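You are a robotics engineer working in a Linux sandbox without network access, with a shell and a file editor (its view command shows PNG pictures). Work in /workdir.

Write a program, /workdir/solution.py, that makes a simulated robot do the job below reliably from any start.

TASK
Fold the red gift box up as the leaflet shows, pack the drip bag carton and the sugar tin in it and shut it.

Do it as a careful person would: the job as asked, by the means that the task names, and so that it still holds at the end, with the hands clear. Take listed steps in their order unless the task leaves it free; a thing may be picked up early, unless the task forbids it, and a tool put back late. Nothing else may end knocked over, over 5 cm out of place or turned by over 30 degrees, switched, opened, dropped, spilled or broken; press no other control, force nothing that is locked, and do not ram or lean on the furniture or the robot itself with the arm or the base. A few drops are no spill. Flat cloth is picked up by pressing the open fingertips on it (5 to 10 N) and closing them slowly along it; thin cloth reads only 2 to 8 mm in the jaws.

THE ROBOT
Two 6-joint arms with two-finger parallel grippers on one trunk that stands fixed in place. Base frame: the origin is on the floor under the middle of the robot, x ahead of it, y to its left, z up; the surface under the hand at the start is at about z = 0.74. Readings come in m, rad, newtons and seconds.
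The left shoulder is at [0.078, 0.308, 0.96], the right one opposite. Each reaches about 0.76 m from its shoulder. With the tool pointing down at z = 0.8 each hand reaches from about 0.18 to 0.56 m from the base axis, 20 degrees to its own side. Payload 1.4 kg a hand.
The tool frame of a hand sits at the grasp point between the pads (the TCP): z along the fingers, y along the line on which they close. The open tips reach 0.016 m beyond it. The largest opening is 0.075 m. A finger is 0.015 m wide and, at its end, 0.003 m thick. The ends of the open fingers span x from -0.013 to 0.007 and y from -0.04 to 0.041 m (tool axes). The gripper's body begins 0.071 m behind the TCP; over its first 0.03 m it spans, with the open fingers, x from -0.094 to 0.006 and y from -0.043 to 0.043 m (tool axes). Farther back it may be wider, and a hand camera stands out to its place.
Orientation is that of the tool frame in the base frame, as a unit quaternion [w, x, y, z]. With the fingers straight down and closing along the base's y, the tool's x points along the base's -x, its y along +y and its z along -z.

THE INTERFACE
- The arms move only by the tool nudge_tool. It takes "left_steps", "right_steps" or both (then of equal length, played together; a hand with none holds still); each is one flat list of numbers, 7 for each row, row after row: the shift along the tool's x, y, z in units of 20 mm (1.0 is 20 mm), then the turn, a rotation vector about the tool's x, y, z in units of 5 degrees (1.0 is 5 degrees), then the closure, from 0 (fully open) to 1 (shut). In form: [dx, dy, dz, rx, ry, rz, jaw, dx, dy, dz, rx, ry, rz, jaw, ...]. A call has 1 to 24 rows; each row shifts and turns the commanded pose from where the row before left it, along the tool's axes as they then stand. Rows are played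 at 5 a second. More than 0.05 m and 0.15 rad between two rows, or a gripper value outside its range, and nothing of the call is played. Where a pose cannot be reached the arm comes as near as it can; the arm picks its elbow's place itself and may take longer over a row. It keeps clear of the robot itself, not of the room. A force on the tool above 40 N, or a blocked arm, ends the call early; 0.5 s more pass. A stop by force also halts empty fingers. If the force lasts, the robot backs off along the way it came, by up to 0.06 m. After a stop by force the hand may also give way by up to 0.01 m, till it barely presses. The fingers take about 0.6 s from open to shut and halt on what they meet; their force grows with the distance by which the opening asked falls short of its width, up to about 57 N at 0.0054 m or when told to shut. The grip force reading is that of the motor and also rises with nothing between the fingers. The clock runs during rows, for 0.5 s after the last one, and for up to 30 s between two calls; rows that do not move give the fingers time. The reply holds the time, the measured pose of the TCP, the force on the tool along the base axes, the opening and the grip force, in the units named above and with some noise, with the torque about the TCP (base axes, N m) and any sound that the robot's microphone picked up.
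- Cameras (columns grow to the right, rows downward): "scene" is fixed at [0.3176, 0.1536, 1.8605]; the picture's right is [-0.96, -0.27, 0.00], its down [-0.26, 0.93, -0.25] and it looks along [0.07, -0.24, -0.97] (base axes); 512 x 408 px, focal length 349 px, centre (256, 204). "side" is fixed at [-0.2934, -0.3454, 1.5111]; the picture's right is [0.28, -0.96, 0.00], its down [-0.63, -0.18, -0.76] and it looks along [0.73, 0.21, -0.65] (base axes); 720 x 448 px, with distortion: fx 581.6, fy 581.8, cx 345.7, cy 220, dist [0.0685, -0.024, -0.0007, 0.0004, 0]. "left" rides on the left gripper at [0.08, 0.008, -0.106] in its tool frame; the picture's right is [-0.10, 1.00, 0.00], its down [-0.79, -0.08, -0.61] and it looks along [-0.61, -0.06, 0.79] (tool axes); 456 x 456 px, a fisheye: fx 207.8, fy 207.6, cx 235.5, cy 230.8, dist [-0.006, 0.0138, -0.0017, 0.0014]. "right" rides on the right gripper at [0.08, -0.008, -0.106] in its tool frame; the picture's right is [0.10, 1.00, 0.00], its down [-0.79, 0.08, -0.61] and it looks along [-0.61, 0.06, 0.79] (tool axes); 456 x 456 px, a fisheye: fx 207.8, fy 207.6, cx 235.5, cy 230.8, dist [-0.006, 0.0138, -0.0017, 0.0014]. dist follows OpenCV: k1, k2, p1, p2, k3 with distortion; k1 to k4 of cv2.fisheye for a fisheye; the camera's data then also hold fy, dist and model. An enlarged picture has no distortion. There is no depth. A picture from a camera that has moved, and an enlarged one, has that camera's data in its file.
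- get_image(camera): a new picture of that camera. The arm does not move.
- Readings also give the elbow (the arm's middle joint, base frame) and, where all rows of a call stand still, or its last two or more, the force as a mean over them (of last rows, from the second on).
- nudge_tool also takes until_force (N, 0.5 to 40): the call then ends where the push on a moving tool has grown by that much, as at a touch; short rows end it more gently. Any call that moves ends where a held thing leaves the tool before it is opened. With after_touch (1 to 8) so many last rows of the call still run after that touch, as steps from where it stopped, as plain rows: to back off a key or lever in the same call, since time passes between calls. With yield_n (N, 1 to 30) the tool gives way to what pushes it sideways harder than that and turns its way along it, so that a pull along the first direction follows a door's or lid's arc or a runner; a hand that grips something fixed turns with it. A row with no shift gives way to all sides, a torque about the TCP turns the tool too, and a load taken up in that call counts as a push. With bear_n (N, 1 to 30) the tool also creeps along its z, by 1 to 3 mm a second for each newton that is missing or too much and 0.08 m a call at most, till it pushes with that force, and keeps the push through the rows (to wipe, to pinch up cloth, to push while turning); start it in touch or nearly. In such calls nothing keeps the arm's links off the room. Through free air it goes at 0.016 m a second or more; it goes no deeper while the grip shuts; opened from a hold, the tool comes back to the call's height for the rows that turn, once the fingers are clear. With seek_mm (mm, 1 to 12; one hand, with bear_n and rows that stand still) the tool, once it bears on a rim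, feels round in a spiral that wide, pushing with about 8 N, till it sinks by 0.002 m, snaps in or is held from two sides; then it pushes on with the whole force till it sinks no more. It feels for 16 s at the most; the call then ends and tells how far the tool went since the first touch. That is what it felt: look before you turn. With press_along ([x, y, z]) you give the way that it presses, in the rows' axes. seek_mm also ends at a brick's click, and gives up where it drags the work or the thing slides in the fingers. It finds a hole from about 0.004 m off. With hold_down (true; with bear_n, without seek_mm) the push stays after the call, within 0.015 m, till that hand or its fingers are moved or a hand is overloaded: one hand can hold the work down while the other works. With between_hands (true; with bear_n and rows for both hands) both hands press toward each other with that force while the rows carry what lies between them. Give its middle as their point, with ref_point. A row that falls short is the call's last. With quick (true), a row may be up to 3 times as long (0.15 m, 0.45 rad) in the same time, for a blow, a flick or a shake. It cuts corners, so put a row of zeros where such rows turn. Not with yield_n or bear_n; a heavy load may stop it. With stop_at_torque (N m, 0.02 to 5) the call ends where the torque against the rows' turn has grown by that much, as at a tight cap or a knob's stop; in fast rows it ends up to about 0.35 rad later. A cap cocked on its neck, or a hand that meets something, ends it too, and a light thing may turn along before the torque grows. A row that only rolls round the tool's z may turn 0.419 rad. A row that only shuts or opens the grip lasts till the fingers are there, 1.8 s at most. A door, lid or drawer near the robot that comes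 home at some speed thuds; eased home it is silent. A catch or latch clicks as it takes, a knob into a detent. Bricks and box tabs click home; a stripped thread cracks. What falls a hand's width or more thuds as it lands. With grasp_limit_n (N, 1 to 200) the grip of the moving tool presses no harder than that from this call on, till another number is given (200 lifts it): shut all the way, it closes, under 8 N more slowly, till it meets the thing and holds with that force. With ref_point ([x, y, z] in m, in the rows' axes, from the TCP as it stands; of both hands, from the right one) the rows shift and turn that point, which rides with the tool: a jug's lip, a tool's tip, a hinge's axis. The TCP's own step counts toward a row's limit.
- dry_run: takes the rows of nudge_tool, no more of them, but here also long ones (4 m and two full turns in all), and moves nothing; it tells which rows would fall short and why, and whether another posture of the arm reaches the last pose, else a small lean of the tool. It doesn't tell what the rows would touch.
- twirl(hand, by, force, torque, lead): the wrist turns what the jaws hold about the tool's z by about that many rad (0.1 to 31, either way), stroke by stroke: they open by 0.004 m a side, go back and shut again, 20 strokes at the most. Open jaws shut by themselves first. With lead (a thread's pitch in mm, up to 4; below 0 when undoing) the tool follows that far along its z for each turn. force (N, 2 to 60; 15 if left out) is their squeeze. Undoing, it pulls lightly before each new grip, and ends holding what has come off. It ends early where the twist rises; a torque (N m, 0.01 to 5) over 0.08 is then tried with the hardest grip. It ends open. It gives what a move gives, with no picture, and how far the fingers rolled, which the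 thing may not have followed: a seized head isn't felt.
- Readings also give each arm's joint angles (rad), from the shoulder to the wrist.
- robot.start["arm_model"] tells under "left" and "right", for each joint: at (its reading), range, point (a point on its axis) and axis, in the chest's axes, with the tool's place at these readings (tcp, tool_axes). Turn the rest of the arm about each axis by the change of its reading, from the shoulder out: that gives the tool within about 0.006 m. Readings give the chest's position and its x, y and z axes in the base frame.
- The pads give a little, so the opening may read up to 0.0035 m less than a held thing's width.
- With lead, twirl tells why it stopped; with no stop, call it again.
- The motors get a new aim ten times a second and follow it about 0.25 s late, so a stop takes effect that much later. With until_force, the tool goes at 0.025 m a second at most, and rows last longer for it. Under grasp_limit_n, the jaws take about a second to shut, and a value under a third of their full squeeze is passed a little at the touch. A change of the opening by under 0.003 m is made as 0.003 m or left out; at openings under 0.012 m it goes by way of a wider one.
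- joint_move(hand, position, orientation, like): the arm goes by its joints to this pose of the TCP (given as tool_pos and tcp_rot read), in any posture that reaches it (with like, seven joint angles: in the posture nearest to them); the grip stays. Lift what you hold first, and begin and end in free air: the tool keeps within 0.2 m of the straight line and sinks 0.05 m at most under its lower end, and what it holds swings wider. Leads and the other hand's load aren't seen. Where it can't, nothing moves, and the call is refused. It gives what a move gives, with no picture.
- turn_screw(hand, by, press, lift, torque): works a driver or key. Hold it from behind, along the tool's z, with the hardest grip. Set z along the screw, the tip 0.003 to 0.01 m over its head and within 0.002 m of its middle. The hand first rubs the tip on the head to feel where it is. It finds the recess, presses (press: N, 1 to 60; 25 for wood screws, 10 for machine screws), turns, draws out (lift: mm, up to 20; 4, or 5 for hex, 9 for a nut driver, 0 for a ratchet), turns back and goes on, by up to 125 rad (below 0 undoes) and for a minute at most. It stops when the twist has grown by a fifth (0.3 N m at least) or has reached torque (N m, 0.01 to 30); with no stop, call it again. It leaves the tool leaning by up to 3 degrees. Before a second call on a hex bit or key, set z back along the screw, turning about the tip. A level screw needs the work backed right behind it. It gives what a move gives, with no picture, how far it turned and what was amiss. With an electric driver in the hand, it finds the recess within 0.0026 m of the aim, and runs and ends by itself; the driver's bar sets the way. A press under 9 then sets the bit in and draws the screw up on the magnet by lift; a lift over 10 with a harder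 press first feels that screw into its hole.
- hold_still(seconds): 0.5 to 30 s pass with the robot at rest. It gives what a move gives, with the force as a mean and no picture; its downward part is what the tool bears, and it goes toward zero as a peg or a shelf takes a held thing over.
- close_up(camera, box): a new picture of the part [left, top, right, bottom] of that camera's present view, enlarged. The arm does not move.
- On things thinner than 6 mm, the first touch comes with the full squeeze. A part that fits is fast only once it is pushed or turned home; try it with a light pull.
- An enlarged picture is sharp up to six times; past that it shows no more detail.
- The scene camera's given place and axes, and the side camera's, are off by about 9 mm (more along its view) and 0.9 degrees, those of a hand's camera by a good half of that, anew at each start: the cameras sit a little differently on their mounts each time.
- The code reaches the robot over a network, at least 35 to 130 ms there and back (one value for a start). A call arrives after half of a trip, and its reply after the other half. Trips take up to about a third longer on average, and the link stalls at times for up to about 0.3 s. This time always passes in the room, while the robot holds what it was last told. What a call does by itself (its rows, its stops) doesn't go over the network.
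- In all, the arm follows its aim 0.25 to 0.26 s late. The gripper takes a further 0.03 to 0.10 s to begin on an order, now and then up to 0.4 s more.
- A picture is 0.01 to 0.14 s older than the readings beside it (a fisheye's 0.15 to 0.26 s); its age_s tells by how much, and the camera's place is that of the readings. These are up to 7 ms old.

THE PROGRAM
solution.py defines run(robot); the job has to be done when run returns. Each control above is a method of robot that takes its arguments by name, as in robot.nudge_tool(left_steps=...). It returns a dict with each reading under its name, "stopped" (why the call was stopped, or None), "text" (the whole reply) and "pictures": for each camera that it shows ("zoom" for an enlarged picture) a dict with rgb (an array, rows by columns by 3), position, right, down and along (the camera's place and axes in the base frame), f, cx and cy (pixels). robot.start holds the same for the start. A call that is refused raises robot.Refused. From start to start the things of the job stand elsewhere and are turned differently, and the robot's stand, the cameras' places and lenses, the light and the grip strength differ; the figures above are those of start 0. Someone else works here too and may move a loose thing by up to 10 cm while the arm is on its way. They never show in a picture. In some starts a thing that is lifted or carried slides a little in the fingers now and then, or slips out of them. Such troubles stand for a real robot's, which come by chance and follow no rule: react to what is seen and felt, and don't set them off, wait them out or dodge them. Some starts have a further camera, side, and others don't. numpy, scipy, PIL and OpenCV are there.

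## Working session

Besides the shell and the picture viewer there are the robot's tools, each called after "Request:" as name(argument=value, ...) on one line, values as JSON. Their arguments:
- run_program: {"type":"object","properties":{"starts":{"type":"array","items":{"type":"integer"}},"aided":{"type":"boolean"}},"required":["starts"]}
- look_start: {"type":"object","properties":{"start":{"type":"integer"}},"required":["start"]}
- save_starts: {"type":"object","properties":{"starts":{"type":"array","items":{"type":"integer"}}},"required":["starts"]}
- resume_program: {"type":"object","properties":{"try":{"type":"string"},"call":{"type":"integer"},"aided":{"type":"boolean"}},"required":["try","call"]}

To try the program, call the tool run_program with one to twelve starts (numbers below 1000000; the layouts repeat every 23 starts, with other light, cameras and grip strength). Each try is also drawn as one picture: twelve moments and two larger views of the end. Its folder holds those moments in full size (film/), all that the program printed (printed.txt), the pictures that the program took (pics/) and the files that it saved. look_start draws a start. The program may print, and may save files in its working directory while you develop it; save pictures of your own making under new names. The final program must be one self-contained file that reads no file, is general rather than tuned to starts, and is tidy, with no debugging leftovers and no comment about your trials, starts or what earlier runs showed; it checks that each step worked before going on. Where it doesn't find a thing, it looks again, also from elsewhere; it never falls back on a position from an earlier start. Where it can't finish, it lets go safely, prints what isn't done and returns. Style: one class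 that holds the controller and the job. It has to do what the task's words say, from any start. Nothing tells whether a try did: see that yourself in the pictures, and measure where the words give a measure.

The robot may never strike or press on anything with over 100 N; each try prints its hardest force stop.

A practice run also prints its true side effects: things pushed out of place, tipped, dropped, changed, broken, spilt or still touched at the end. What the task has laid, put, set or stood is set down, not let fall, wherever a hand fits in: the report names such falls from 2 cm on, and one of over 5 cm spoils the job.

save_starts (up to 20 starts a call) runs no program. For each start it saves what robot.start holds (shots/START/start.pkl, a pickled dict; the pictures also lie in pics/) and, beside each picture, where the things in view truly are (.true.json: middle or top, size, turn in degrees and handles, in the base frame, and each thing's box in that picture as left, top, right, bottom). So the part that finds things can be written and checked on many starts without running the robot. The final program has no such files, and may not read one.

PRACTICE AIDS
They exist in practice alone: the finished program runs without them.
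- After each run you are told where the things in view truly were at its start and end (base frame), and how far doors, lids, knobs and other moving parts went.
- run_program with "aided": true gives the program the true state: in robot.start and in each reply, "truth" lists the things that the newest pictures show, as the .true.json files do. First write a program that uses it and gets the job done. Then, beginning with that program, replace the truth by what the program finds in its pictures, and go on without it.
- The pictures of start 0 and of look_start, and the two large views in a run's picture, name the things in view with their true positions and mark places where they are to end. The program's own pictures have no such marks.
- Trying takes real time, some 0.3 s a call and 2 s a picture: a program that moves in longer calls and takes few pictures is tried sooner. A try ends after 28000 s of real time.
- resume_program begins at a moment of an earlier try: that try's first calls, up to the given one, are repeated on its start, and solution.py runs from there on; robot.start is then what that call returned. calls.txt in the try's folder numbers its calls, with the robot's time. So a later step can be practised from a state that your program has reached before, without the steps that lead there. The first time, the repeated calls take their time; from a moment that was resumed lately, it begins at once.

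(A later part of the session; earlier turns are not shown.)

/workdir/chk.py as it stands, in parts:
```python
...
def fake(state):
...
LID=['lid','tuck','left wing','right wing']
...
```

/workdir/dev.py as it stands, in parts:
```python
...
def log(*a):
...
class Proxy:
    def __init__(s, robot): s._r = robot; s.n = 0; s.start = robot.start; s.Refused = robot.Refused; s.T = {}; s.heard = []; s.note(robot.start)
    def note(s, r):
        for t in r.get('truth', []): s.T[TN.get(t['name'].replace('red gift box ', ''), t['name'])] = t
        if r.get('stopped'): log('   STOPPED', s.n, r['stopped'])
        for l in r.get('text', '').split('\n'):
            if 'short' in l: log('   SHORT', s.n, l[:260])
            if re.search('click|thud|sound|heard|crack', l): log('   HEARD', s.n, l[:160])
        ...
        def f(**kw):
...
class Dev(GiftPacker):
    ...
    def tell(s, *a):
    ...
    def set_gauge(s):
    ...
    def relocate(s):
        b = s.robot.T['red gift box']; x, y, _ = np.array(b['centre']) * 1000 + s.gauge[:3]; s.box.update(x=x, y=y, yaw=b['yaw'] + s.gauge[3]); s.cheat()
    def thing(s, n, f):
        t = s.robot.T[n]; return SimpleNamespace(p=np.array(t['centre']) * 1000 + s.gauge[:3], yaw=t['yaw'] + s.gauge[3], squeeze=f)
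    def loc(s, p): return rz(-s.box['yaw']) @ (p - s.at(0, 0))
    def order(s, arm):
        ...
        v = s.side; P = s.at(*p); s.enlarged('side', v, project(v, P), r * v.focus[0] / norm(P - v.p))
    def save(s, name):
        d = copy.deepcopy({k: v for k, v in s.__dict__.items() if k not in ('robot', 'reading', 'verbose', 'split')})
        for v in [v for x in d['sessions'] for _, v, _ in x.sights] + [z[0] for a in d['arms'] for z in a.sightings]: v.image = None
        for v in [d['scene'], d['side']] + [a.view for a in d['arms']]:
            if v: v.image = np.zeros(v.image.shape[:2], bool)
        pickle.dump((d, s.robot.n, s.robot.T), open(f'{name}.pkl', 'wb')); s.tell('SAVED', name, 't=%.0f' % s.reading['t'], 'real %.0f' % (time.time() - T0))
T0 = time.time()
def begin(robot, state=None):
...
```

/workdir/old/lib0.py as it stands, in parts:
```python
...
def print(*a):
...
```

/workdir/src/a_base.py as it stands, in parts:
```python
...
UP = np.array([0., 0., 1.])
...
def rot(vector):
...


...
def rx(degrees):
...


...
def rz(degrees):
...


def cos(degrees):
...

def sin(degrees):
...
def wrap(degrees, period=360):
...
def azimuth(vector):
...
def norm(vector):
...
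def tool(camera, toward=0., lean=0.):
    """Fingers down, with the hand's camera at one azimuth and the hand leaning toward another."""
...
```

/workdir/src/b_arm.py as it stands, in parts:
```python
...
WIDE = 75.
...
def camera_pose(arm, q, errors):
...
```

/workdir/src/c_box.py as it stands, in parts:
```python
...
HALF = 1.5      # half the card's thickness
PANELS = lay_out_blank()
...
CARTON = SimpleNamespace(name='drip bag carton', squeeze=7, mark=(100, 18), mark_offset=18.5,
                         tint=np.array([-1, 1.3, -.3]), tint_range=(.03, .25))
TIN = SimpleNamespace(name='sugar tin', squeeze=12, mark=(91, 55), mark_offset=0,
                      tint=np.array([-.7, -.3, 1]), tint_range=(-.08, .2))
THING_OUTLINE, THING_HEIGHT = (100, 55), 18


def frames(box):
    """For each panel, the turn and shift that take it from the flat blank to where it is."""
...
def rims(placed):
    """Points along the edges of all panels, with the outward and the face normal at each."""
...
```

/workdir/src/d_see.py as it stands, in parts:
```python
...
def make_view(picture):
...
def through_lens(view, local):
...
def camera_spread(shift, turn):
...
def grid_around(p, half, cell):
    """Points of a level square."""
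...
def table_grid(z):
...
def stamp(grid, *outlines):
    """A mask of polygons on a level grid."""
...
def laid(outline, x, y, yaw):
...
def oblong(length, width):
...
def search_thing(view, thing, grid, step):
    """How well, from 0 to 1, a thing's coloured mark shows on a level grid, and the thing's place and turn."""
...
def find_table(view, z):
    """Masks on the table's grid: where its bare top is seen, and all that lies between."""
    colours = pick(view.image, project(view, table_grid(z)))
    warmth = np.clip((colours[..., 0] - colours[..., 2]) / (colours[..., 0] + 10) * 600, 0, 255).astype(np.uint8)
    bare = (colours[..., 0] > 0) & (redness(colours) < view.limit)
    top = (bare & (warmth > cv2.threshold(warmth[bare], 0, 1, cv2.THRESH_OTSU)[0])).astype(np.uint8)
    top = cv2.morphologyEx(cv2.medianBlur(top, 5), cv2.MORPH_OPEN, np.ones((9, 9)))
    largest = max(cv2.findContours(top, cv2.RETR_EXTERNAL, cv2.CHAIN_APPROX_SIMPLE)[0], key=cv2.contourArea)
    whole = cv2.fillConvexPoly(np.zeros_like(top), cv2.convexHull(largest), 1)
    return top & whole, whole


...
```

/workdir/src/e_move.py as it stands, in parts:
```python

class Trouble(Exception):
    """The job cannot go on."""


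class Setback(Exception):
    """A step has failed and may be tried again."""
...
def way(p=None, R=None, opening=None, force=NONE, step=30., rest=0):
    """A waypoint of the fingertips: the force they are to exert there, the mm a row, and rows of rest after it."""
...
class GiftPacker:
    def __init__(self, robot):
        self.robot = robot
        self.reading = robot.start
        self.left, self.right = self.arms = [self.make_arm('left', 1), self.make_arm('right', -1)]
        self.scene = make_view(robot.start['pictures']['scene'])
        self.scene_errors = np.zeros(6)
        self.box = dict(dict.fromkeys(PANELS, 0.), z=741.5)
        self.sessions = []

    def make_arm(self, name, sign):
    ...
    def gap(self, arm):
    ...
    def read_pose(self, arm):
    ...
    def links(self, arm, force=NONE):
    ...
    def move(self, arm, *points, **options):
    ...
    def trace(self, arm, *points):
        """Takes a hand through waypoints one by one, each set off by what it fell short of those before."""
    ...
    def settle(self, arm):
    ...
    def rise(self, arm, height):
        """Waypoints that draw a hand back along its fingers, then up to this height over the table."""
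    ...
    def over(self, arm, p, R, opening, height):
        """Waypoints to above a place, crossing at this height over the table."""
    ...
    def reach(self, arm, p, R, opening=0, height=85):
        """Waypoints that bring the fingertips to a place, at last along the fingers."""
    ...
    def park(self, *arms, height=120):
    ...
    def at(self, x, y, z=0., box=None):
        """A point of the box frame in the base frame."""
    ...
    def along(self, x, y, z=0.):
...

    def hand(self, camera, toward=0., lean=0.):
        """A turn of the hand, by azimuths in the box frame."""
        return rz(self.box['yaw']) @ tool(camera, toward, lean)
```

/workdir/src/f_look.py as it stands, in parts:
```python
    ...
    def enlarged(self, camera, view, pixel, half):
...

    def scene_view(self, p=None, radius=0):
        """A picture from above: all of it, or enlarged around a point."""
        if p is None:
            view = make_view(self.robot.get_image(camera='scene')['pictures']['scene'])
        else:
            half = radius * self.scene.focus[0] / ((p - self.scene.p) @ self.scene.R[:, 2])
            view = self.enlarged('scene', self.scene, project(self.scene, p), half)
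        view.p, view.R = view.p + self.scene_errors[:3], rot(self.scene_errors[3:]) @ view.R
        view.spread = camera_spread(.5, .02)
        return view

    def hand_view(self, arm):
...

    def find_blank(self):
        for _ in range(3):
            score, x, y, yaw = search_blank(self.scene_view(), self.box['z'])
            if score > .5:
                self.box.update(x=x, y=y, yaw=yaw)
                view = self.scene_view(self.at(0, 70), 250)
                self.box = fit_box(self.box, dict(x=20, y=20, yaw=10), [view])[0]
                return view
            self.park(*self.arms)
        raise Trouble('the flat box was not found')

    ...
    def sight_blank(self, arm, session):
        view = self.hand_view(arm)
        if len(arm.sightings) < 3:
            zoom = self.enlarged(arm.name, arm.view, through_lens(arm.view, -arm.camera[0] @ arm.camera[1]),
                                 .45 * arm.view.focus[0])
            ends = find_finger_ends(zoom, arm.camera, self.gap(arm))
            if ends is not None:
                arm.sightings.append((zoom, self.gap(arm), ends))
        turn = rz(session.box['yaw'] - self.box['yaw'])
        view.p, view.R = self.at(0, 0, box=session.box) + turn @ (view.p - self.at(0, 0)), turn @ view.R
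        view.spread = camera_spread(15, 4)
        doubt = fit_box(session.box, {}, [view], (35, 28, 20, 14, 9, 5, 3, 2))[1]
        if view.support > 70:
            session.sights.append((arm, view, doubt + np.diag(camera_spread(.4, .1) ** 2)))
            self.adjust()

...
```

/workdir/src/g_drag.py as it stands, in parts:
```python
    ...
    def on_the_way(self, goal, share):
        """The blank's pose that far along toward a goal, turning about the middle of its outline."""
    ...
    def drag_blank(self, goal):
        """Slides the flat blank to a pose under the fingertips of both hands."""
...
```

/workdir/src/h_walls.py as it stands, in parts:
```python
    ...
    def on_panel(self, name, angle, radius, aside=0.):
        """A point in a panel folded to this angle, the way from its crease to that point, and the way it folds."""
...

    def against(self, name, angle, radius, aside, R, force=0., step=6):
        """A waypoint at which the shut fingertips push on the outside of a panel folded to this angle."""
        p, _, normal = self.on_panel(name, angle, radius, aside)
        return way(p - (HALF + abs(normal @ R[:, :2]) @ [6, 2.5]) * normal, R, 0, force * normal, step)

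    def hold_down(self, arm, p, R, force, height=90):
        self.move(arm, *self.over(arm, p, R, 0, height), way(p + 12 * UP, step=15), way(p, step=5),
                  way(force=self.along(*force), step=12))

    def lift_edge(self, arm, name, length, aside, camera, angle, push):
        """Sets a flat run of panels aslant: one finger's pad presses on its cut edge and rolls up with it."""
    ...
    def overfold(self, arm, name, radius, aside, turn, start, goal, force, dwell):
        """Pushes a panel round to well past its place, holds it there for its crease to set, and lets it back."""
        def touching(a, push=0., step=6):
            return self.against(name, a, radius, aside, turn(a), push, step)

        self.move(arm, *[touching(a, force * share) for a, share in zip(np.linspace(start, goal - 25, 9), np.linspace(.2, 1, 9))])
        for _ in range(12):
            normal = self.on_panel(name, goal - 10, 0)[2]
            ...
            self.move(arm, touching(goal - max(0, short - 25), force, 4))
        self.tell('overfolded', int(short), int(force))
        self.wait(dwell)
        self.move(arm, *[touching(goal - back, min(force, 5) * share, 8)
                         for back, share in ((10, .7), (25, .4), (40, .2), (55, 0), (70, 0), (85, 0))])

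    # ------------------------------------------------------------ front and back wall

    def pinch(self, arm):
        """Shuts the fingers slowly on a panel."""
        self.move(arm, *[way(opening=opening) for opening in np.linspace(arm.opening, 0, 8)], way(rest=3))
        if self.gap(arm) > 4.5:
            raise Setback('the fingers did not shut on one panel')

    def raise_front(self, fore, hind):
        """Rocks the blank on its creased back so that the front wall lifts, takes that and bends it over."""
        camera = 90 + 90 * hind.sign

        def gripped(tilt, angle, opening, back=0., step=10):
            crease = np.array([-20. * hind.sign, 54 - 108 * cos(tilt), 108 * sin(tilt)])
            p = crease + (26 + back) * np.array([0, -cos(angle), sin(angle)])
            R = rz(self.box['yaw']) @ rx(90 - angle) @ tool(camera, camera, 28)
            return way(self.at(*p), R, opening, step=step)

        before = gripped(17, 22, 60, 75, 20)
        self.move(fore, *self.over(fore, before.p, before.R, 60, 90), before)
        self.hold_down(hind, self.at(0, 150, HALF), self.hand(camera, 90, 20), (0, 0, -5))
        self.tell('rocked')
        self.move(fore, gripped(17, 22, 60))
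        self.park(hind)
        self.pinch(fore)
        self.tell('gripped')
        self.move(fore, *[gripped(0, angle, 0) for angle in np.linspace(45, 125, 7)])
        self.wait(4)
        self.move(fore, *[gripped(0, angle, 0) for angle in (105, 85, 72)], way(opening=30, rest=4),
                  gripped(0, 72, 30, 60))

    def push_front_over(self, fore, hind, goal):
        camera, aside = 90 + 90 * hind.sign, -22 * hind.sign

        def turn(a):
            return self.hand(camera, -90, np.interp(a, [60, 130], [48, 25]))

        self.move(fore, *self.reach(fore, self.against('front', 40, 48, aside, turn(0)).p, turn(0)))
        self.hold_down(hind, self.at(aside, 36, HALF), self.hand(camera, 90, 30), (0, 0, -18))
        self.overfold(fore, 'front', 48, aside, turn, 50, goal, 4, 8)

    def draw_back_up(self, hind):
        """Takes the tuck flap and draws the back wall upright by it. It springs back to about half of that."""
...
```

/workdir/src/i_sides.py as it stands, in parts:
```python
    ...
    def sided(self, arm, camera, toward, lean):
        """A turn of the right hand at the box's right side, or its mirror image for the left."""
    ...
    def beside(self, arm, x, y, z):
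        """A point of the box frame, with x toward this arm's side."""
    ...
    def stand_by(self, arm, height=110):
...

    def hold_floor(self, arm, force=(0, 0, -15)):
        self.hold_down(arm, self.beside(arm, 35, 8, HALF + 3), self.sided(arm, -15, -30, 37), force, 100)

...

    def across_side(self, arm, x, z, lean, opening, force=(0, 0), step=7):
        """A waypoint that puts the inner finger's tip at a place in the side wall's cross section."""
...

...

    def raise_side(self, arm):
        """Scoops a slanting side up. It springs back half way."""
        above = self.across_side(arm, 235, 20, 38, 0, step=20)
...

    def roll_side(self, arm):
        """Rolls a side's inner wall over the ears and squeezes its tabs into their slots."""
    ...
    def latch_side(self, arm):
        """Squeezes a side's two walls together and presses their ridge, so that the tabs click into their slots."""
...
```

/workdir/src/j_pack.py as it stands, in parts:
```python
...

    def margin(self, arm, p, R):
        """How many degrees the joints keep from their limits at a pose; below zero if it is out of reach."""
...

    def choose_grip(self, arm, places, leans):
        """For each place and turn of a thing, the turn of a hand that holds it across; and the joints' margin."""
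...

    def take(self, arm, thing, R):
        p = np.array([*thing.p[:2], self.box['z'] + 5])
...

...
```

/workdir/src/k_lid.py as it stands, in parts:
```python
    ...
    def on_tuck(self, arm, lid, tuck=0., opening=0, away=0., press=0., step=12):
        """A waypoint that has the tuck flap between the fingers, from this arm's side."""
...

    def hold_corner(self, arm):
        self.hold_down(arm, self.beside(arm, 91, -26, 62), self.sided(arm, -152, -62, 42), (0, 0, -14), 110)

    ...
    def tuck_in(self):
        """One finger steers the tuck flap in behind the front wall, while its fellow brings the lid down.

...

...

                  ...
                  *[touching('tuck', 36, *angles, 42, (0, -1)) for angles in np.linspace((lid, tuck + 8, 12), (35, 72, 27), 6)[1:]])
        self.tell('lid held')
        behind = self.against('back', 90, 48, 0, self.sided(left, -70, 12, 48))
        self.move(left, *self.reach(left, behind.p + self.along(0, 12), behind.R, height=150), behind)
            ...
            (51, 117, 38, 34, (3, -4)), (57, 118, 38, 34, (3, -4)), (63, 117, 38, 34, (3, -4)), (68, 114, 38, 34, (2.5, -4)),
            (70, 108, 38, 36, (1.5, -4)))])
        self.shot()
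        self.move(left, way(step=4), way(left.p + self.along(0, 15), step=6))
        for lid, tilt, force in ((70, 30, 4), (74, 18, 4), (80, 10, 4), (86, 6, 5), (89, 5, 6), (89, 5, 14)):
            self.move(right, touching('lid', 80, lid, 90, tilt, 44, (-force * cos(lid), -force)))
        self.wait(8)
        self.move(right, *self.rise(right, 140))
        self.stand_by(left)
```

View /workdir/m0.png

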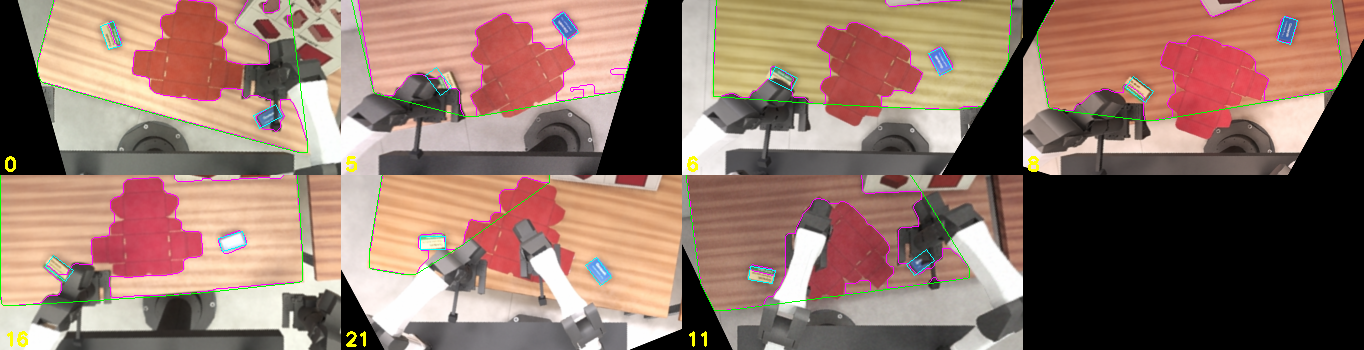

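```bash
cd /workdir && cp -r src old/src066 && python - <<'E'
def sub(p,a,b,c=1):
    t=open(p).read(); assert a in t,(p,a); open(p,'w').write(t.replace(a,b,c))
def cut(p,a,b,new):
    t=open(p).read(); i=t.index(a); j=t.index(b,i) if b else len(t); open(p,'w').write(t[:i]+new+t[j:])
open('ed.py','w').write('''def sub(p,a,b,c=1):
    p=p if '.' in p else __import__('glob').glob(f'/workdir/src/{p}*')[0]
    t=open(p).read(); assert a in t,(p,a); open(p,'w').write(t.replace(a,b,c))
def cut(p,a,b,new):
    p=p if '.' in p else __import__('glob').glob(f'/workdir/src/{p}*')[0]
    t=open(p).read(); i=t.index(a); j=t.index(b,i) if b else len(t); open(p,'w').write(t[:i]+new+t[j:])
''')
cut('src/d_see.py','    largest = max(','    return top & whole','''    patches = cv2.findContours(top, cv2.RETR_EXTERNAL, cv2.CHAIN_APPROX_SIMPLE)[0]
    large = [patch for patch in patches if cv2.contourArea(patch) > max(map(cv2.contourArea, patches)) / 5]
    whole = cv2.fillConvexPoly(np.zeros_like(top), cv2.convexHull(np.concatenate(large)), 1)
''')
cut('src/f_look.py','    def scene_view(','    def find_blank(','''    def view_from(self, arm, p=None, radius=0):
        """A picture of a hand's camera or, with no arm, of the scene camera: all of it, or enlarged around a point."""
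        if arm:
            camera, lens, given = arm.name, arm.view, self.read_pose(arm)[1] @ arm.camera[1]
            place, turn = camera_pose(arm, self.links(arm, arm.force), arm.errors)
        else:
            camera, lens, given = 'scene', self.scene, self.scene.R
            place, turn = lens.p + self.scene_errors[:3], rot(self.scene_errors[3:]) @ given
        if p is None:
            view = make_view(self.robot.get_image(camera=camera)['pictures'][camera])
        else:
            view = self.enlarged(camera, lens, through_lens(lens, (p - place) @ turn), radius * lens.focus[0] / norm(p - place))
        view.p, view.R = place, turn @ given.T @ view.R
        view.spread = camera_spread(1, .3) if arm else camera_spread(.5, .02)
        return view

''')
sub('src/f_look.py','self.scene_view()','self.view_from(None)')
sub('src/f_look.py','self.scene_view(self.at(0, 70), 250)','self.view_from(None, self.at(0, 70), 260)')
sub('src/f_look.py','        view = self.hand_view(arm)\n','        self.wait(.5)\n        view = self.view_from(arm)\n        view.links = self.links(arm)\n')
sub('src/e_move.py','''    def hand(self''','''    def in_box_frame(self, p):
        return (p - self.at(0, 0)) @ rz(self.box['yaw'])

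    def hand(self''')
sub('src/e_move.py','''        self.sessions = []
''','''        self.sessions, self.places = [], {}
        self.home = self.sideways = self.bare_table = self.fore = self.hind = None
''')
sub('src/e_move.py','''class Trouble''','''# Where the hands look at the flat blank from: x, y and z from its middle, and the hand's turn as tool() takes it.
FIRST_STATIONS = [(0, 100, 160, 150, 140, 12), (50, -20, 110, 200, 140, 30), (-20, 0, 90, 90, 190, 25),
                  (-30, 90, 80, 200, 60, 35)]
SECOND_STATIONS = [(60, 120, 110, 110, 80, 30), (0, -40, 70, 180, 100, 50), (-40, 130, 60, 220, 140, 10),
                   (-30, -20, 110, 130, 120, 5), (10, 80, 70, 180, 180, 30)]


class Trouble''')
p='src/h_walls.py'
cut(p,'    def against(','    def hold_down(','''    def against(self, name, angle, radius, aside, R, force=0., step=6, face=1):
        """A waypoint at which the shut fingertips push on the outer (1) or inner (-1) face of a panel at this angle."""
        p, _, normal = self.on_panel(name, angle, radius, aside)
        return way(p - face * (HALF + abs(normal @ R[:, :2]) @ [6, 2.5]) * normal, R, 0, face * force * normal, step)

    def height(self, name):
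        """How high a panel's far edge stands over the table."""
        return self.on_panel(name, self.box[name], PANELS[name].length)[0][2] - self.box['z']

''')
cut(p,'    # ------------------------------------------------------------ front and back wall',None,'''    def pinch(self, arm):
        """Shuts the fingers slowly on a panel."""
        self.move(arm, *[way(opening=opening) for opening in np.linspace(arm.opening, 0, 8)], way(rest=3))
        if self.gap(arm) > 4.5:
            raise Setback('the fingers did not shut on one panel')

    # ------------------------------------------------------------ front and back wall, with the blank lying sideways

    def lengthwise(self, toward, lean):
        return self.hand(90 + 90 * self.hind.sign, toward, lean)

    def slant_lid(self, attempt):
        self.hold_down(self.fore, self.at(0, 100, HALF), self.lengthwise(-90, 40), (0, 3, -24), 130)
        self.lift_edge(self.hind, 'lid', 156.6, 0, 90 + 90 * self.hind.sign, 28, 9 + attempt)
        self.box['lid'] = 7

    def raise_front(self, attempt):
        """Rocks the blank on the lid's crease so that the front wall lifts, takes that and bends it over."""
        fore, hind = self.fore, self.hind
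        camera = 90 + 90 * hind.sign

        def gripped(tilt, angle, opening, back=0., step=10):
            crease = np.array([-20. * hind.sign, 54 - 108 * cos(tilt), 108 * sin(tilt)])
            p = crease + (26 + back) * np.array([0, -cos(angle), sin(angle)])
            R = rz(self.box['yaw']) @ rx(90 - angle) @ tool(camera, camera, 28)
            return way(self.at(*p), R, opening, step=step)

        before = gripped(17, 22, 60, 75, 20)
        self.move(fore, *self.over(fore, before.p, before.R, 60, 90), before)
        self.hold_down(hind, self.at(0, 150, HALF), self.lengthwise(90, 20), (0, 0, -5))
        self.move(fore, gripped(17, 22, 60))
        self.park(hind)
        self.pinch(fore)
        self.move(fore, *[gripped(0, angle, 0) for angle in np.linspace(45, 125, 7)])
        self.wait(4)
        self.move(fore, *[gripped(0, angle, 0) for angle in (105, 85, 72)], way(opening=30, rest=4),
                  gripped(0, 72, 30, 60))
        self.box['front'] = 72

    def push_front_over(self, attempt):
        def turn(a):
            return self.lengthwise(-90, np.interp(a, [60, 130], [48, 25]))

        aside = -22 * self.hind.sign
        self.move(self.fore, *self.reach(self.fore, self.against('front', 40, 48, aside, turn(0)).p, turn(0)))
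        self.hold_down(self.hind, self.at(aside, 36, HALF), self.lengthwise(90, 30), (0, 0, -18))
        self.overfold(self.fore, 'front', 48, aside, turn, 50, 155 + 4 * attempt, 4, 8)

    def draw_back_up(self, attempt):
        """Takes the tuck flap and draws the back wall upright by it. It springs back to about half of that."""
        hind, camera = self.hind, 90 + 90 * self.hind.sign

        def gripped(opening=0, pull=0., away=0., step=12, **angles):
            box = {**self.box, **angles}
            R, t = frames(box)['tuck']
            turn = rz(box['yaw']) @ rx(max(box['back'] + box['lid'] + box['tuck'], 28) - 90) @ tool(camera, camera, 25)
            return way(R @ [0, 236, 0] + t - away * turn[:, 2], turn, opening, pull * (R[:, 1] + R[:, 2] / 2), step)

        self.hold_down(self.fore, self.at(0, -12, HALF), self.lengthwise(-90, 25), (0, 0, -22))
        back = self.box['back'] + max(0, self.box['z'] + 30 - gripped().p[2]) / 3.1
        before = gripped(60, away=70, step=20, back=back)
        self.move(hind, *self.over(hind, before.p, before.R, 60, 130), before,
                  way(gripped(back=back).p + self.along(0, 62), step=10), gripped(60, step=8, back=back))
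        self.pinch(hind)
        self.move(hind, *[gripped(pull=3, back=a, lid=10, tuck=-3) for a in np.linspace(22, 92, 6)])
        self.wait(15)
        self.move(hind, *[gripped(back=a, lid=9, tuck=0) for a in (75, 60, 45)], way(opening=30, rest=4),
                  gripped(30, away=70, back=45, lid=9, tuck=0))
        self.box['back'] = 45

    def push_back_over(self, attempt):
        def turn(a):
            return self.lengthwise(90, np.interp(a, [60, 130], [63, 42]))

        self.hold_down(self.fore, self.at(0, -12, HALF), self.lengthwise(-90, 25), (0, 0, -22))
        self.move(self.hind, way(self.at(0, 290, 90), turn(0), 0), way(self.at(0, 250, 36), step=20),
                  way(self.at(0, 130, 30), step=15))
        self.overfold(self.hind, 'back', 53, 0, turn, 40, 155 + 4 * attempt, 4, 8)
        self.move(self.hind, way(self.at(0, 240, 50), step=15))
        self.box['lid'] = -30

    def turn_box(self, attempt):
        """Slides the box by its front wall to where it stands between the hands, its lid away from the robot."""
        arm = self.hind

        def gripped(share, opening=0, away=0., step=12):
            box = {**self.box, **{key: self.box[key] + share * wrap(self.home[key] - self.box[key], period)
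                                  for key, period in (('x', 4000), ('y', 4000), ('yaw', 360))}}
            R = rz(box['yaw']) @ tool(90 + 90 * arm.sign, 90 + 90 * arm.sign, 35)
            return way(self.at(-25 * arm.sign, -55, 26, box) - away * R[:, 2], R, opening, step=step)

        above = gripped(0, 36, 70, 20)
        self.move(arm, way([300, 150 * arm.sign, self.box['z'] + 250], above.R, 36),
                  way([*gripped(0, away=130).p[:2], self.box['z'] + 240]), above, gripped(0, 36))
        self.pinch(arm)
        self.move(arm, *map(gripped, np.linspace(0, 1, 7)[1:]))
        self.move(arm, way(opening=30, rest=4), gripped(1, 30, 80))
        self.box.update(self.home)
        self.stand_by(arm)
''')
sub(p,"        self.tell('overfolded', int(short), int(force))\n        self.wait(dwell)\n","        self.wait(dwell)\n        self.box[name] = .59 * goal\n")
p='src/i_sides.py'
cut(p,'    def hold_floor(','    def across_side(','''    def hold_floor(self, arm):
        self.hold_down(arm, self.beside(arm, 35, 8, HALF + 3), self.sided(arm, -15, -30, 37), (0, 0, -15), 100)

    def ear_turn(self, arm, wall, angle=0):
        if wall == 'front':
            return self.sided(arm, -158, 3, 32)
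        return self.sided(arm, *[np.interp(angle, [0, 80], ends) for ends in ((-100, -158), (-5, -48), (63, 42))])

    def fold_ears(self, attempt, arm):
        self.hold_floor(self.other(arm))
        for wall, sign in (('back', 1), ('front', -1)):
            name = f'{arm.name} {wall} ear'
            if self.box[name] < 72:
                self.move(arm, *self.reach(arm, self.beside(arm, 115, 112 * sign, 18), self.ear_turn(arm, wall)),
                          way(self.beside(arm, 119, 65 * sign, 16), step=12))
                self.overfold(arm, name, 36, 69 * sign, lambda a: self.ear_turn(arm, wall, a), -5, 150 + 5 * attempt, 1.5, 5)

    def is_plumb(self, wall):
        """A wall that leans in is in the way of the sides' tops. One that leans out holds its ears too high."""
        return 85 < self.box[wall] < 90.5

    def set_walls(self, attempt):
        arm = self.right
        self.hold_floor(self.left)
        for wall in ('back', 'front'):
            if self.is_plumb(wall):
                continue
            now, face = self.box[wall], np.sign(88 - self.box[wall])
            aside, *turn = {('back', 1): (80, -100, -5, 63), ('back', -1): (55, -165, -40, 32),
                            ('front', 1): (75, -175, -20, 32), ('front', -1): (55, -175, 15, 32)}[wall, face]

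            def touching(angle, force=0.):
                return self.against(wall, angle, 42, aside, self.sided(arm, *turn), force, 4, face)

            clear = touching(now - 18 * face)
            self.move(arm, *self.reach(arm, clear.p, clear.R))
            self.trace(arm, touching(now - 5 * face), *[touching(88 + face * attempt / 2, 1.5 + 1.5 * face)] * 5)
            self.move(arm, clear)
            self.box[wall] = 88

''')
cut(p,'    def raise_side(','        """Scoops','''    def slant_side(self, attempt, arm):
        self.hold_floor(self.other(arm))
        self.lift_edge(arm, f'{arm.name} outer', 123, -40, -90, 28, 7 + attempt)
        self.box[f'{arm.name} top'] = 13

    def fold_side(self, attempt, arm):
        self.hold_floor(self.other(arm))
        self.raise_side(arm)
        self.roll_side(arm)
        self.latch_side(arm)
        self.box.update({f'{arm.name} {name}': 90 for name in ('outer', 'top', 'inner')})

    def raise_side(self, arm):
''')
import re
t=open(p).read(); open(p,'w').write(re.sub(r' *self\.tell\(.*\n','',t))
p='src/j_pack.py'
sub(p,'    def margin(','''    def spot(self, thing, arm, p, radius):
        """Looks closely for a thing around a point. Tells whether it is there."""
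        grid = grid_around(p, radius, 2)
        score, *place = search_thing(self.view_from(arm, p, radius), thing, grid, 3)
        if score > .62:
            self.places[thing.name] = place
        return score > .62

    def find_thing(self, thing):
        """Finds a thing on the table, from above or else through the hands' cameras, moving them if need be."""
        for x, y in ((270, 450), (380, 330), (300, 180)):
            for arm in self.arms:
                self.move(arm, *self.over(arm, np.array([x, y * arm.sign, 1000 - (x - 270) / 2]), tool(180), WIDE, 120))
            self.wait(.5)
            for arm in (None, *self.arms):
                score, p, _ = search_thing(self.view_from(arm), thing, table_grid(self.box['z'] + THING_HEIGHT), 9)
                if score > .45 and self.spot(thing, arm, p, 130):
                    return
        raise Trouble(f'the {thing.name} was not found')

    def nearest_arm(self, thing):
        return self.left if self.places[thing.name][0][1] > 0 else self.right

    def margin(''')
cut(p,'    def take(',None,'''    def take(self, arm, thing, goal, leans):
        """Lifts a thing just off the table. Gives the turn of the hand that will lay it as the goal asks."""
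        def grip():
            p, yaw = self.places[thing.name]
            p = np.array([*p[:2], self.box['z'] + 5])
            turns, margin = self.choose_grip(arm, [(p, yaw), goal], leans)
            if margin < -4:
                raise Setback(f'the {thing.name} is out of reach')
            return p, *turns

        p, first, _ = grip()
        self.move(arm, *self.over(arm, p, first, WIDE, 70), way(rest=3))
        if not self.spot(thing, arm, self.places[thing.name][0], 100):
            raise Setback(f'the {thing.name} is no longer there')
        p, first, last = grip()
        self.move(arm, way(p + 70 * UP, first), way(p + 25 * UP))
        self.move(arm, way(p, step=6))
        self.settle(arm)
        self.move(arm, way(opening=62), way(opening=0, rest=8), grasp_limit_n=thing.squeeze)
        self.carry(arm, thing, way(arm.p + 14 * UP, step=6))
        return last

    def carry(self, arm, thing, *points):
        for point in points:
            self.move(arm, point)
            if not 48 < self.gap(arm) < 60:
                raise Setback(f'the {thing.name} is not in the fingers')

    def set_down(self, arm, thing, p):
        self.carry(arm, thing, way(p + 12 * UP, step=12))
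        self.move(arm, way(p, force=-2 * UP, step=4), way(rest=2), way(opening=64, rest=4))
        self.move(arm, way(step=10), way(arm.p + 85 * UP, step=12), grasp_limit_n=200)

    def work_area(self):
        """A mask on the table's grid of where the card or the hands are yet to sweep low over the table."""
        x, y = self.home['x'], self.hind.sign * 290
        areas = [laid(oblong(400, 560), x, 0, 0), laid(oblong(500, 400), x, 0, 0), laid(oblong(130, 180), x, y, 0)]
        for share in np.linspace(0, 1, 12) if self.box['back'] < 45 else ():
            pose = self.on_the_way(self.sideways, share)
            areas += [laid(1.1 * panel.outline, pose['x'], pose['y'], pose['yaw']) for panel in PANELS.values()]
        return stamp(table_grid(0), *areas)

    def is_handy(self, thing):
        """Whether a thing is out of the way, and can be taken so that it will lie lengthwise in the box."""
        p, yaw = self.places[thing.name]
        places = [(p - 13 * UP, yaw), (self.at(0, 0, 8, {**self.box, **self.home}), self.home['yaw'])]
        return (not (stamp(table_grid(0), laid(oblong(*THING_OUTLINE), *p[:2], yaw)) * self.work_area()).any()
                and self.choose_grip(self.nearest_arm(thing), places, PACKING_LEANS)[1] > 0)

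    def put_aside(self, attempt, thing):
        arm, (p, yaw), grid = self.nearest_arm(thing), self.places[thing.name], table_grid(self.box['z'] + 5)
        free = np.maximum(self.bare_table, stamp(grid, laid(oblong(130, 85), *p[:2], yaw))) > self.work_area()
        room, distance = 4 * cv2.distanceTransform(free.astype(np.uint8), cv2.DIST_L2, 5), norm((grid - arm.points[0])[..., :2])
        cost = 30 * np.maximum(75 - room, 0) + 5 * np.maximum(abs(distance - 400) - 80, 0) + norm(grid - p)
        goal = grid.reshape(-1, 3)[cost.argmin()]
        yaw = azimuth(goal - arm.points[0]) + np.clip(wrap(yaw - azimuth(goal - arm.points[0]), 180), -45, 45)
        self.carry(arm, thing, way(goal + 14 * UP, self.take(arm, thing, (goal, yaw), range(-10, 61, 5)), step=15))
        self.set_down(arm, thing, goal)

    def put_in(self, attempt, thing, level):
        arm, goal = self.nearest_arm(thing), self.at(0, 2, HALF + 6.5 + level)
        last = self.take(arm, thing, (goal, self.box['yaw']), PACKING_LEANS)
        self.carry(arm, thing, way(self.beside(arm, 260, -5, 19), last, step=20), way(self.beside(arm, 170, -5, 84), step=15),
                   way(self.at(0, 0, 84), step=15))
        self.set_down(arm, thing, goal)
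        self.places[thing.name] = goal + 13 * UP, self.box['yaw']

    def is_packed(self, thing):
        p, yaw = self.places[thing.name]
        corners = laid(oblong(*THING_OUTLINE), *self.in_box_frame(p)[:2], yaw - self.box['yaw'])
        return (abs(corners) < [90, 60]).all()
''')
sub('src/c_box.py','THING_HEIGHT = (100, 55), 18\n','THING_HEIGHT = (100, 55), 18\nPACKING_LEANS = range(-10, 36, 5)\n')
p='src/k_lid.py'
cut(p,'    def hold_corner(','        """One finger steers','''    def hold_lid_upright(self, arm):
        """Takes the tuck flap and draws the lid forward by it, while the other hand holds the box down by a corner."""
        other, lid, tuck = self.other(arm), self.box['lid'], self.box['tuck']
        self.hold_down(other, self.beside(other, 91, -26, 62), self.sided(other, -152, -62, 42), (0, 0, -14), 110)
        entry = self.on_tuck(arm, lid, tuck)
        self.move(arm, *self.reach(arm, entry.p, entry.R, 65, 150))
        self.move(arm, *[self.on_tuck(arm, angle, tuck, opening) for angle, opening in np.linspace((lid, 65), (18, 20), 6)])
        self.box['lid'] = 18
        self.pinch(arm)
        self.move(arm, self.on_tuck(arm, 18, tuck, press=7, step=6))

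    def let_lid_go(self, arm, lid, tuck):
        self.move(arm, self.on_tuck(arm, lid, tuck, press=2), way(opening=30, rest=4), self.on_tuck(arm, lid, tuck, 30, 130))
        self.box.update(lid=lid, tuck=tuck)

    def fold_wing(self, attempt, arm):
        def turn(a):
            return self.sided(arm, *[np.interp(a, [0, 130], ends) for ends in ((-100, -150), (-10, -70), (63, 63))])

        name = f'{arm.name} wing'
        self.hold_lid_upright(self.other(arm))
        self.stand_by(arm)
        self.move(arm, *self.reach(arm, self.against(name, -35, 45, 175, turn(0)).p, turn(0)))
        self.overfold(arm, name, 37, 175, turn, -10, 160 + 3 * attempt, 2.5, 5)
        self.stand_by(arm, 150)
        self.let_lid_go(self.other(arm), 5, self.box['tuck'])

    def fold_tuck(self, attempt):
        self.hold_lid_upright(self.left)
        self.move(self.left, *[self.on_tuck(self.left, 18 - .42 * tuck, tuck, press=6) for tuck in np.linspace(15, 104, 7)])
        self.wait(5)
        self.move(self.left, self.on_tuck(self.left, -15, 80, press=2))
        self.let_lid_go(self.left, -3, 56)

    def shut_lid(self, attempt):
''')
cut(p,"        self.tell('lid held')","        behind =",'')
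cut(p,"            (70, 108, 38, 36, (1.5, -4)))])",None,'''            (70, 108, 38, 36, (1.5, -4)))])
        for lid, tilt, force in ((70, 30, 2), (74, 18, 2), (80, 10, 2), (86, 6, 3)):
            self.move(right, touching('lid', 78, lid, 90, tilt, 44, (0, -force)))
        self.move(left, way(step=4), way(left.p + self.along(0, 15), step=6))
        self.move(right, touching('lid', 78, 89, 90, 5, 44, (0, -12)))
        self.wait(8)
        self.move(right, *self.rise(right, 140))
        self.box.update(lid=90, tuck=90)
''')
open('src/l_job.py','w').write('''
    # ------------------------------------------------------------ the job

    def let_go(self):
        """Ends all pushing and gripping, and takes the hands away."""
        for arm in self.arms:
            self.move(arm, way(opening=min(self.gap(arm) + 12, WIDE), rest=3), grasp_limit_n=200)
        self.park(*self.arms)

    def achieve(self, goal, reached, step, *args, thing=None, attempts=4):
        """Takes a step and looks at what came of it, till its goal is reached."""
        for attempt in range(attempts):
            if reached():
                return
            try:
                step(attempt, *args)
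                self.park(*sorted(self.arms, key=lambda arm: norm(arm.force)))
            except Setback as setback:
                print(f'{goal}: {setback}')
                self.let_go()
            self.look()
            if thing and not self.spot(thing, None, self.places[thing.name][0], 130):
                self.find_thing(thing)
        if not reached():
            raise Trouble(f'{goal} failed {attempts} times')

    def choose_home(self):
        """Picks the place where the box is folded: near the robot, but with the table under both its sides."""
        self.bare_table, table = find_table(self.view_from(None), self.box['z'])
        grid = table_grid(0)
        edge = max(grid[abs(grid[..., 1] - y) < 3][table[abs(grid[..., 1] - y) < 3].argmax(), 0] for y in (-232, 232))
        self.hind = self.left if cos(self.box['yaw']) > 0 else self.right
        self.fore = self.other(self.hind)
        self.home = dict(x=np.clip(edge + 62, 400, 450), y=0, yaw=-90)
        self.sideways = dict(x=max(self.home['x'], 420), y=-50 * self.hind.sign, yaw=90 - 90 * self.hind.sign)

    def prepare(self):
        self.park(*self.arms, height=200)
        self.calibrate(FIRST_STATIONS)
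        self.choose_home()
        for thing in (CARTON, TIN):
            self.make_handy(thing)
        self.drag_blank({**self.box, **self.sideways})
        self.calibrate(SECOND_STATIONS)

    def make_handy(self, thing):
        self.find_thing(thing)
        self.achieve(f'putting the {thing.name} aside', lambda: self.is_handy(thing), self.put_aside, thing, thing=thing)

    def bring_home(self):
        def is_home():
            return (norm(self.at(0, 0) - self.at(0, 0, box={**self.box, **self.home})) < 30
                    and abs(wrap(self.box['yaw'] - self.home['yaw'])) < 10)

        self.achieve('turning the box', is_home, self.turn_box)

    def fold_walls(self):
        self.achieve('slanting the lid', lambda: self.height('tuck') > 14, self.slant_lid)
        self.achieve('raising the front wall', lambda: self.box['front'] > 52, self.raise_front)
        self.achieve('creasing the front wall', lambda: self.box['front'] > 86, self.push_front_over)
        self.achieve('slanting the lid', lambda: self.height('tuck') > 10, self.slant_lid)
        self.achieve('raising the back wall', lambda: self.box['back'] > 35, self.draw_back_up)
        self.achieve('creasing the back wall', lambda: self.box['back'] > 86, self.push_back_over)

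    def fold_sides(self):
        for arm in self.arms:
            self.bring_home()
            self.achieve(f'folding the {arm.name} ears',
                         lambda: min(self.box[f'{arm.name} {wall} ear'] for wall in ('front', 'back')) >= 72, self.fold_ears, arm)
        self.achieve('setting the walls upright', lambda: self.is_plumb('front') and self.is_plumb('back'), self.set_walls)
        for arm in (self.right, self.left):
            self.bring_home()
            self.achieve(f'slanting the {arm.name} side', lambda: self.height(f'{arm.name} inner') > 9, self.slant_side, arm)
            self.achieve(f'folding the {arm.name} side',
                         lambda: sum(self.box[f'{arm.name} {name}'] for name in ('outer', 'top', 'inner')) > 265,
                         self.fold_side, arm, attempts=1)

    def pack(self):
        self.bring_home()
        for thing, level in ((CARTON, 0), (TIN, THING_HEIGHT)):
            self.make_handy(thing)
            self.achieve(f'packing the {thing.name}', lambda: self.is_packed(thing), self.put_in, thing, level, thing=thing)

    def shut(self):
        for arm in self.arms:
            self.bring_home()
            self.achieve(f'folding the {arm.name} wing', lambda: self.box[f'{arm.name} wing'] > 88, self.fold_wing, arm)
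        self.achieve('folding the tuck flap', lambda: self.box['tuck'] > 42, self.fold_tuck)
        self.achieve('shutting the lid', lambda: self.box['lid'] + self.box['back'] > 176, self.shut_lid, attempts=1)

    def work(self):
        stages = [('the walls are not up', self.prepare), ('the walls are not up', self.fold_walls),
                  ('the sides are not folded', self.fold_sides), ('the things are not packed', self.pack),
                  ('the lid is not shut', self.shut)]
        for done, (_, stage) in enumerate(stages):
            try:
                stage()
            except (Trouble, Setback, self.robot.Refused) as why:
                print(f'Not finished ({why}):', ', '.join(dict(stages[done:])))
                self.let_go()
                return
        print('The box is folded, packed and shut.')


def run(robot):
    GiftPacker(robot).work()
''')
p='dev.py'
cut(p,"    def thing(s","    def loc(","""    aid = True; looks = 0
    def calibrate(s, st): super().calibrate(st); s.set_gauge(); s.tell('cal', [len(x.sights) for x in s.sessions], 'real %.0f' % (time.time() - T0))
    def look(s):
        s.wait(.5); P = rims(frames(s.box))[0]; c = (P.min(0) + P.max(0)) / 2; s.robot.raw = []
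        views = [s.view_from(a, c, norm(P - c).max() + 15) for a in (None, *s.arms)]
        guess = dict(s.box); s.relocate(); s.looks += 1
        for v, im in zip(views, s.robot.raw): v.image = cv2.imencode('.png', im)[1]
        pickle.dump((views, guess, dict(s.box), s.goal), open(f'look{s.looks:02}.pkl', 'wb'))
    def spot(s, thing, arm, p, radius):
        ok = super().spot(thing, arm, p, radius); t = s.robot.T.get(thing.name)
        if t and ok:
            p, yaw = s.places[thing.name]; e = np.r_[((p - np.array(t['centre']) * 1000 - s.gauge[:3]) @ rz(t['yaw']))[:2], wrap(yaw - t['yaw'] - s.gauge[3], 180)]
            if abs(e).max() > 5: log('   spot', thing.name[:4], arm and arm.name, e.round())
        if not ok: log('   spot FAILED', thing.name, arm and arm.name)
        return ok
    def achieve(s, goal, reached, step, *a, **k):
        def logged(attempt, *a):
            s.goal = goal; s.save(f'c{s.robot.n}', f'>> {step.__name__} {attempt or ""}'); step(attempt, *a)
        super().achieve(goal, reached, logged, *a, **k)
    def wait(s, t):
        super().wait(t)
        if t > 1: s.tell('  dwell')
    def pinch(s, arm): super().pinch(arm); s.tell('  pinch %.1f' % s.gap(arm))
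""")
sub(p,"def save(s, name):","def save(s, name, note='SAVED'):")
sub(p,"s.tell('SAVED', name, 't=%.0f' % s.reading['t'], 'real %.0f' % (time.time() - T0))","s.tell(''); log(note)")
E
cat > main.tmp <<'E'
def main(robot):
    s=begin(robot); s.work(); s.tell('END t=%.0f real %.0f'%(s.reading['t'],time.time()-T0))
E
./mk - < main.tmp
cat > t.py <<'E'
from chk import *
import sys
for hx,sg in ((400,1),(450,-1)):
    s=fake('018/side'); print('====',hx,sg)
    s.hind,s.fore=s.arms[::sg]; s.home=dict(x=hx,y=0,yaw=-90); s.box.update(x=max(hx,420),y=-50*sg,yaw=90-90*sg)
    def do(f,*a,watch=[]):
        s.watch=watch; f(0,*a); s.park(*sorted(s.arms,key=lambda a:norm(a.force))); s.tell(f.__name__)
    do(s.slant_lid); do(s.raise_front); do(s.push_front_over); do(s.draw_back_up); do(s.push_back_over); do(s.turn_box)
    for a in s.arms: do(s.fold_ears,a,watch=LID)
    for w in (78,94): s.box.update(front=w,back=w); do(s.set_walls,watch=LID+['right front ear','right back ear'])
    for a in s.arms[::-1]: do(s.slant_side,a,watch=LID); do(s.fold_side,a,watch=LID)
    for a in s.arms: do(s.fold_wing,a)
    do(s.fold_tuck); do(s.shut_lid)
E
python t.py | cut -c1-330
```

```text
==== 400 1
push_back_over | l hands 21 f0-1/f0+1[0, 7, 24]
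turn_box | l plate 16 cam[-65, -55, 83]
set_walls | r hits right back ear -8 f0-1[80, 63, 42]; r hits right wing 1 f0+1[127, 78, 85]; r hits right front ear -8 f0+1[75, -60, 42]
set_walls | r hits right back ear -6 f0-1[55, 34, 37]; r hits right wing 1 f1+1[55, 42, 41]; r hits right front ear -10 f0-1[55, -33, 37]
==== 450 -1
push_back_over | r hands 21 f0+1/f0-1[0, 7, 24]
set_walls | r hits right back ear -8 f0-1[80, 63, 42]; r hits right wing 1 f0+1[127, 78, 85]; r hits right front ear -8 f0+1[75, -60, 42]
set_walls | r hits right back ear -6 f0-1[55, 34, 37]; r hits right wing 1 f1+1[55, 42, 41]; r hits right front ear -10 f0-1[55, -33, 37]
fold_wing | r IK -15 [111, 118, 210] q[0.1, 1.1, 0.5, 1.3, 0.6, -0.6]
shut_lid | r IK -36 [5, 66, 219] q[0.6, 1.2, 0.1, 1.5, 1.4, -1.0]; l IK -34 [-39, 85, 84] q[0.3, 1.3, 0.5, 1.3, 0.7, -0.1]
```

```bash
cd /workdir && python - <<'E'
from ed import *
cut('i_',"            aside, *turn = {","            def touching",'''            radius, aside, *turn = {('back', 1): (37, 80, -100, -3, 63), ('back', -1): (45, 35, -170, -45, 32),
                                    ('front', 1): (45, 60, -175, -20, 32), ('front', -1): (45, 35, -175, 15, 32)}[wall, face]

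''')
sub('i_','angle, 42, aside','angle, radius, aside')
sub('l_','''    def pack(self):
''','''    def pack(self):
        self.home['x'] = 400
''')
sub('l_','< 30\n','< 22\n')
sub('dev.py',"    def note(s, r):\n","    raw = []\n    def note(s, r):\n        s.raw = s.raw[-3:] + [np.asarray(p['rgb']) for p in r.get('pictures', {}).values()]\n")
E
./mk - < main.tmp; sed -i 's/(450,-1)/(425,-1)/' t.py; python t.py | cut -c1-250
```

```text
==== 400 1
push_back_over | l hands 21 f0-1/f0+1[0, 7, 24]
turn_box | l plate 16 cam[-65, -55, 83]
set_walls | r hits right back ear -7 f0+1[80, 63, 37]; r hits right front ear -5 f0+1[60, -60, 45]
set_walls | r hands 14 cam/bx[35, 50, 45]; r hits lid -12 f1+1[35, 50, 45]; r hits right wing -13 f1+1[35, 50, 45]; r hits right front ear 0 f1-1[35, -32, 40]
==== 425 -1
push_back_over | r hands 21 f0+1/f0-1[0, 7, 24]
turn_box | r plate 21 cam[65, -55, 83]
set_walls | r hits right back ear -7 f0+1[80, 63, 37]; r hits right front ear -5 f0+1[60, -60, 45]
set_walls | r hands 14 cam/bx[35, 50, 45]; r hits lid -12 f1+1[35, 50, 45]; r hits right wing -13 f1+1[35, 50, 45]; r hits right front ear 0 f1-1[35, -32, 40]
shut_lid | l IK -16 [-58, 86, 150] q[0.2, 1.2, 0.6, 1.3, 0.7, -0.1]
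```

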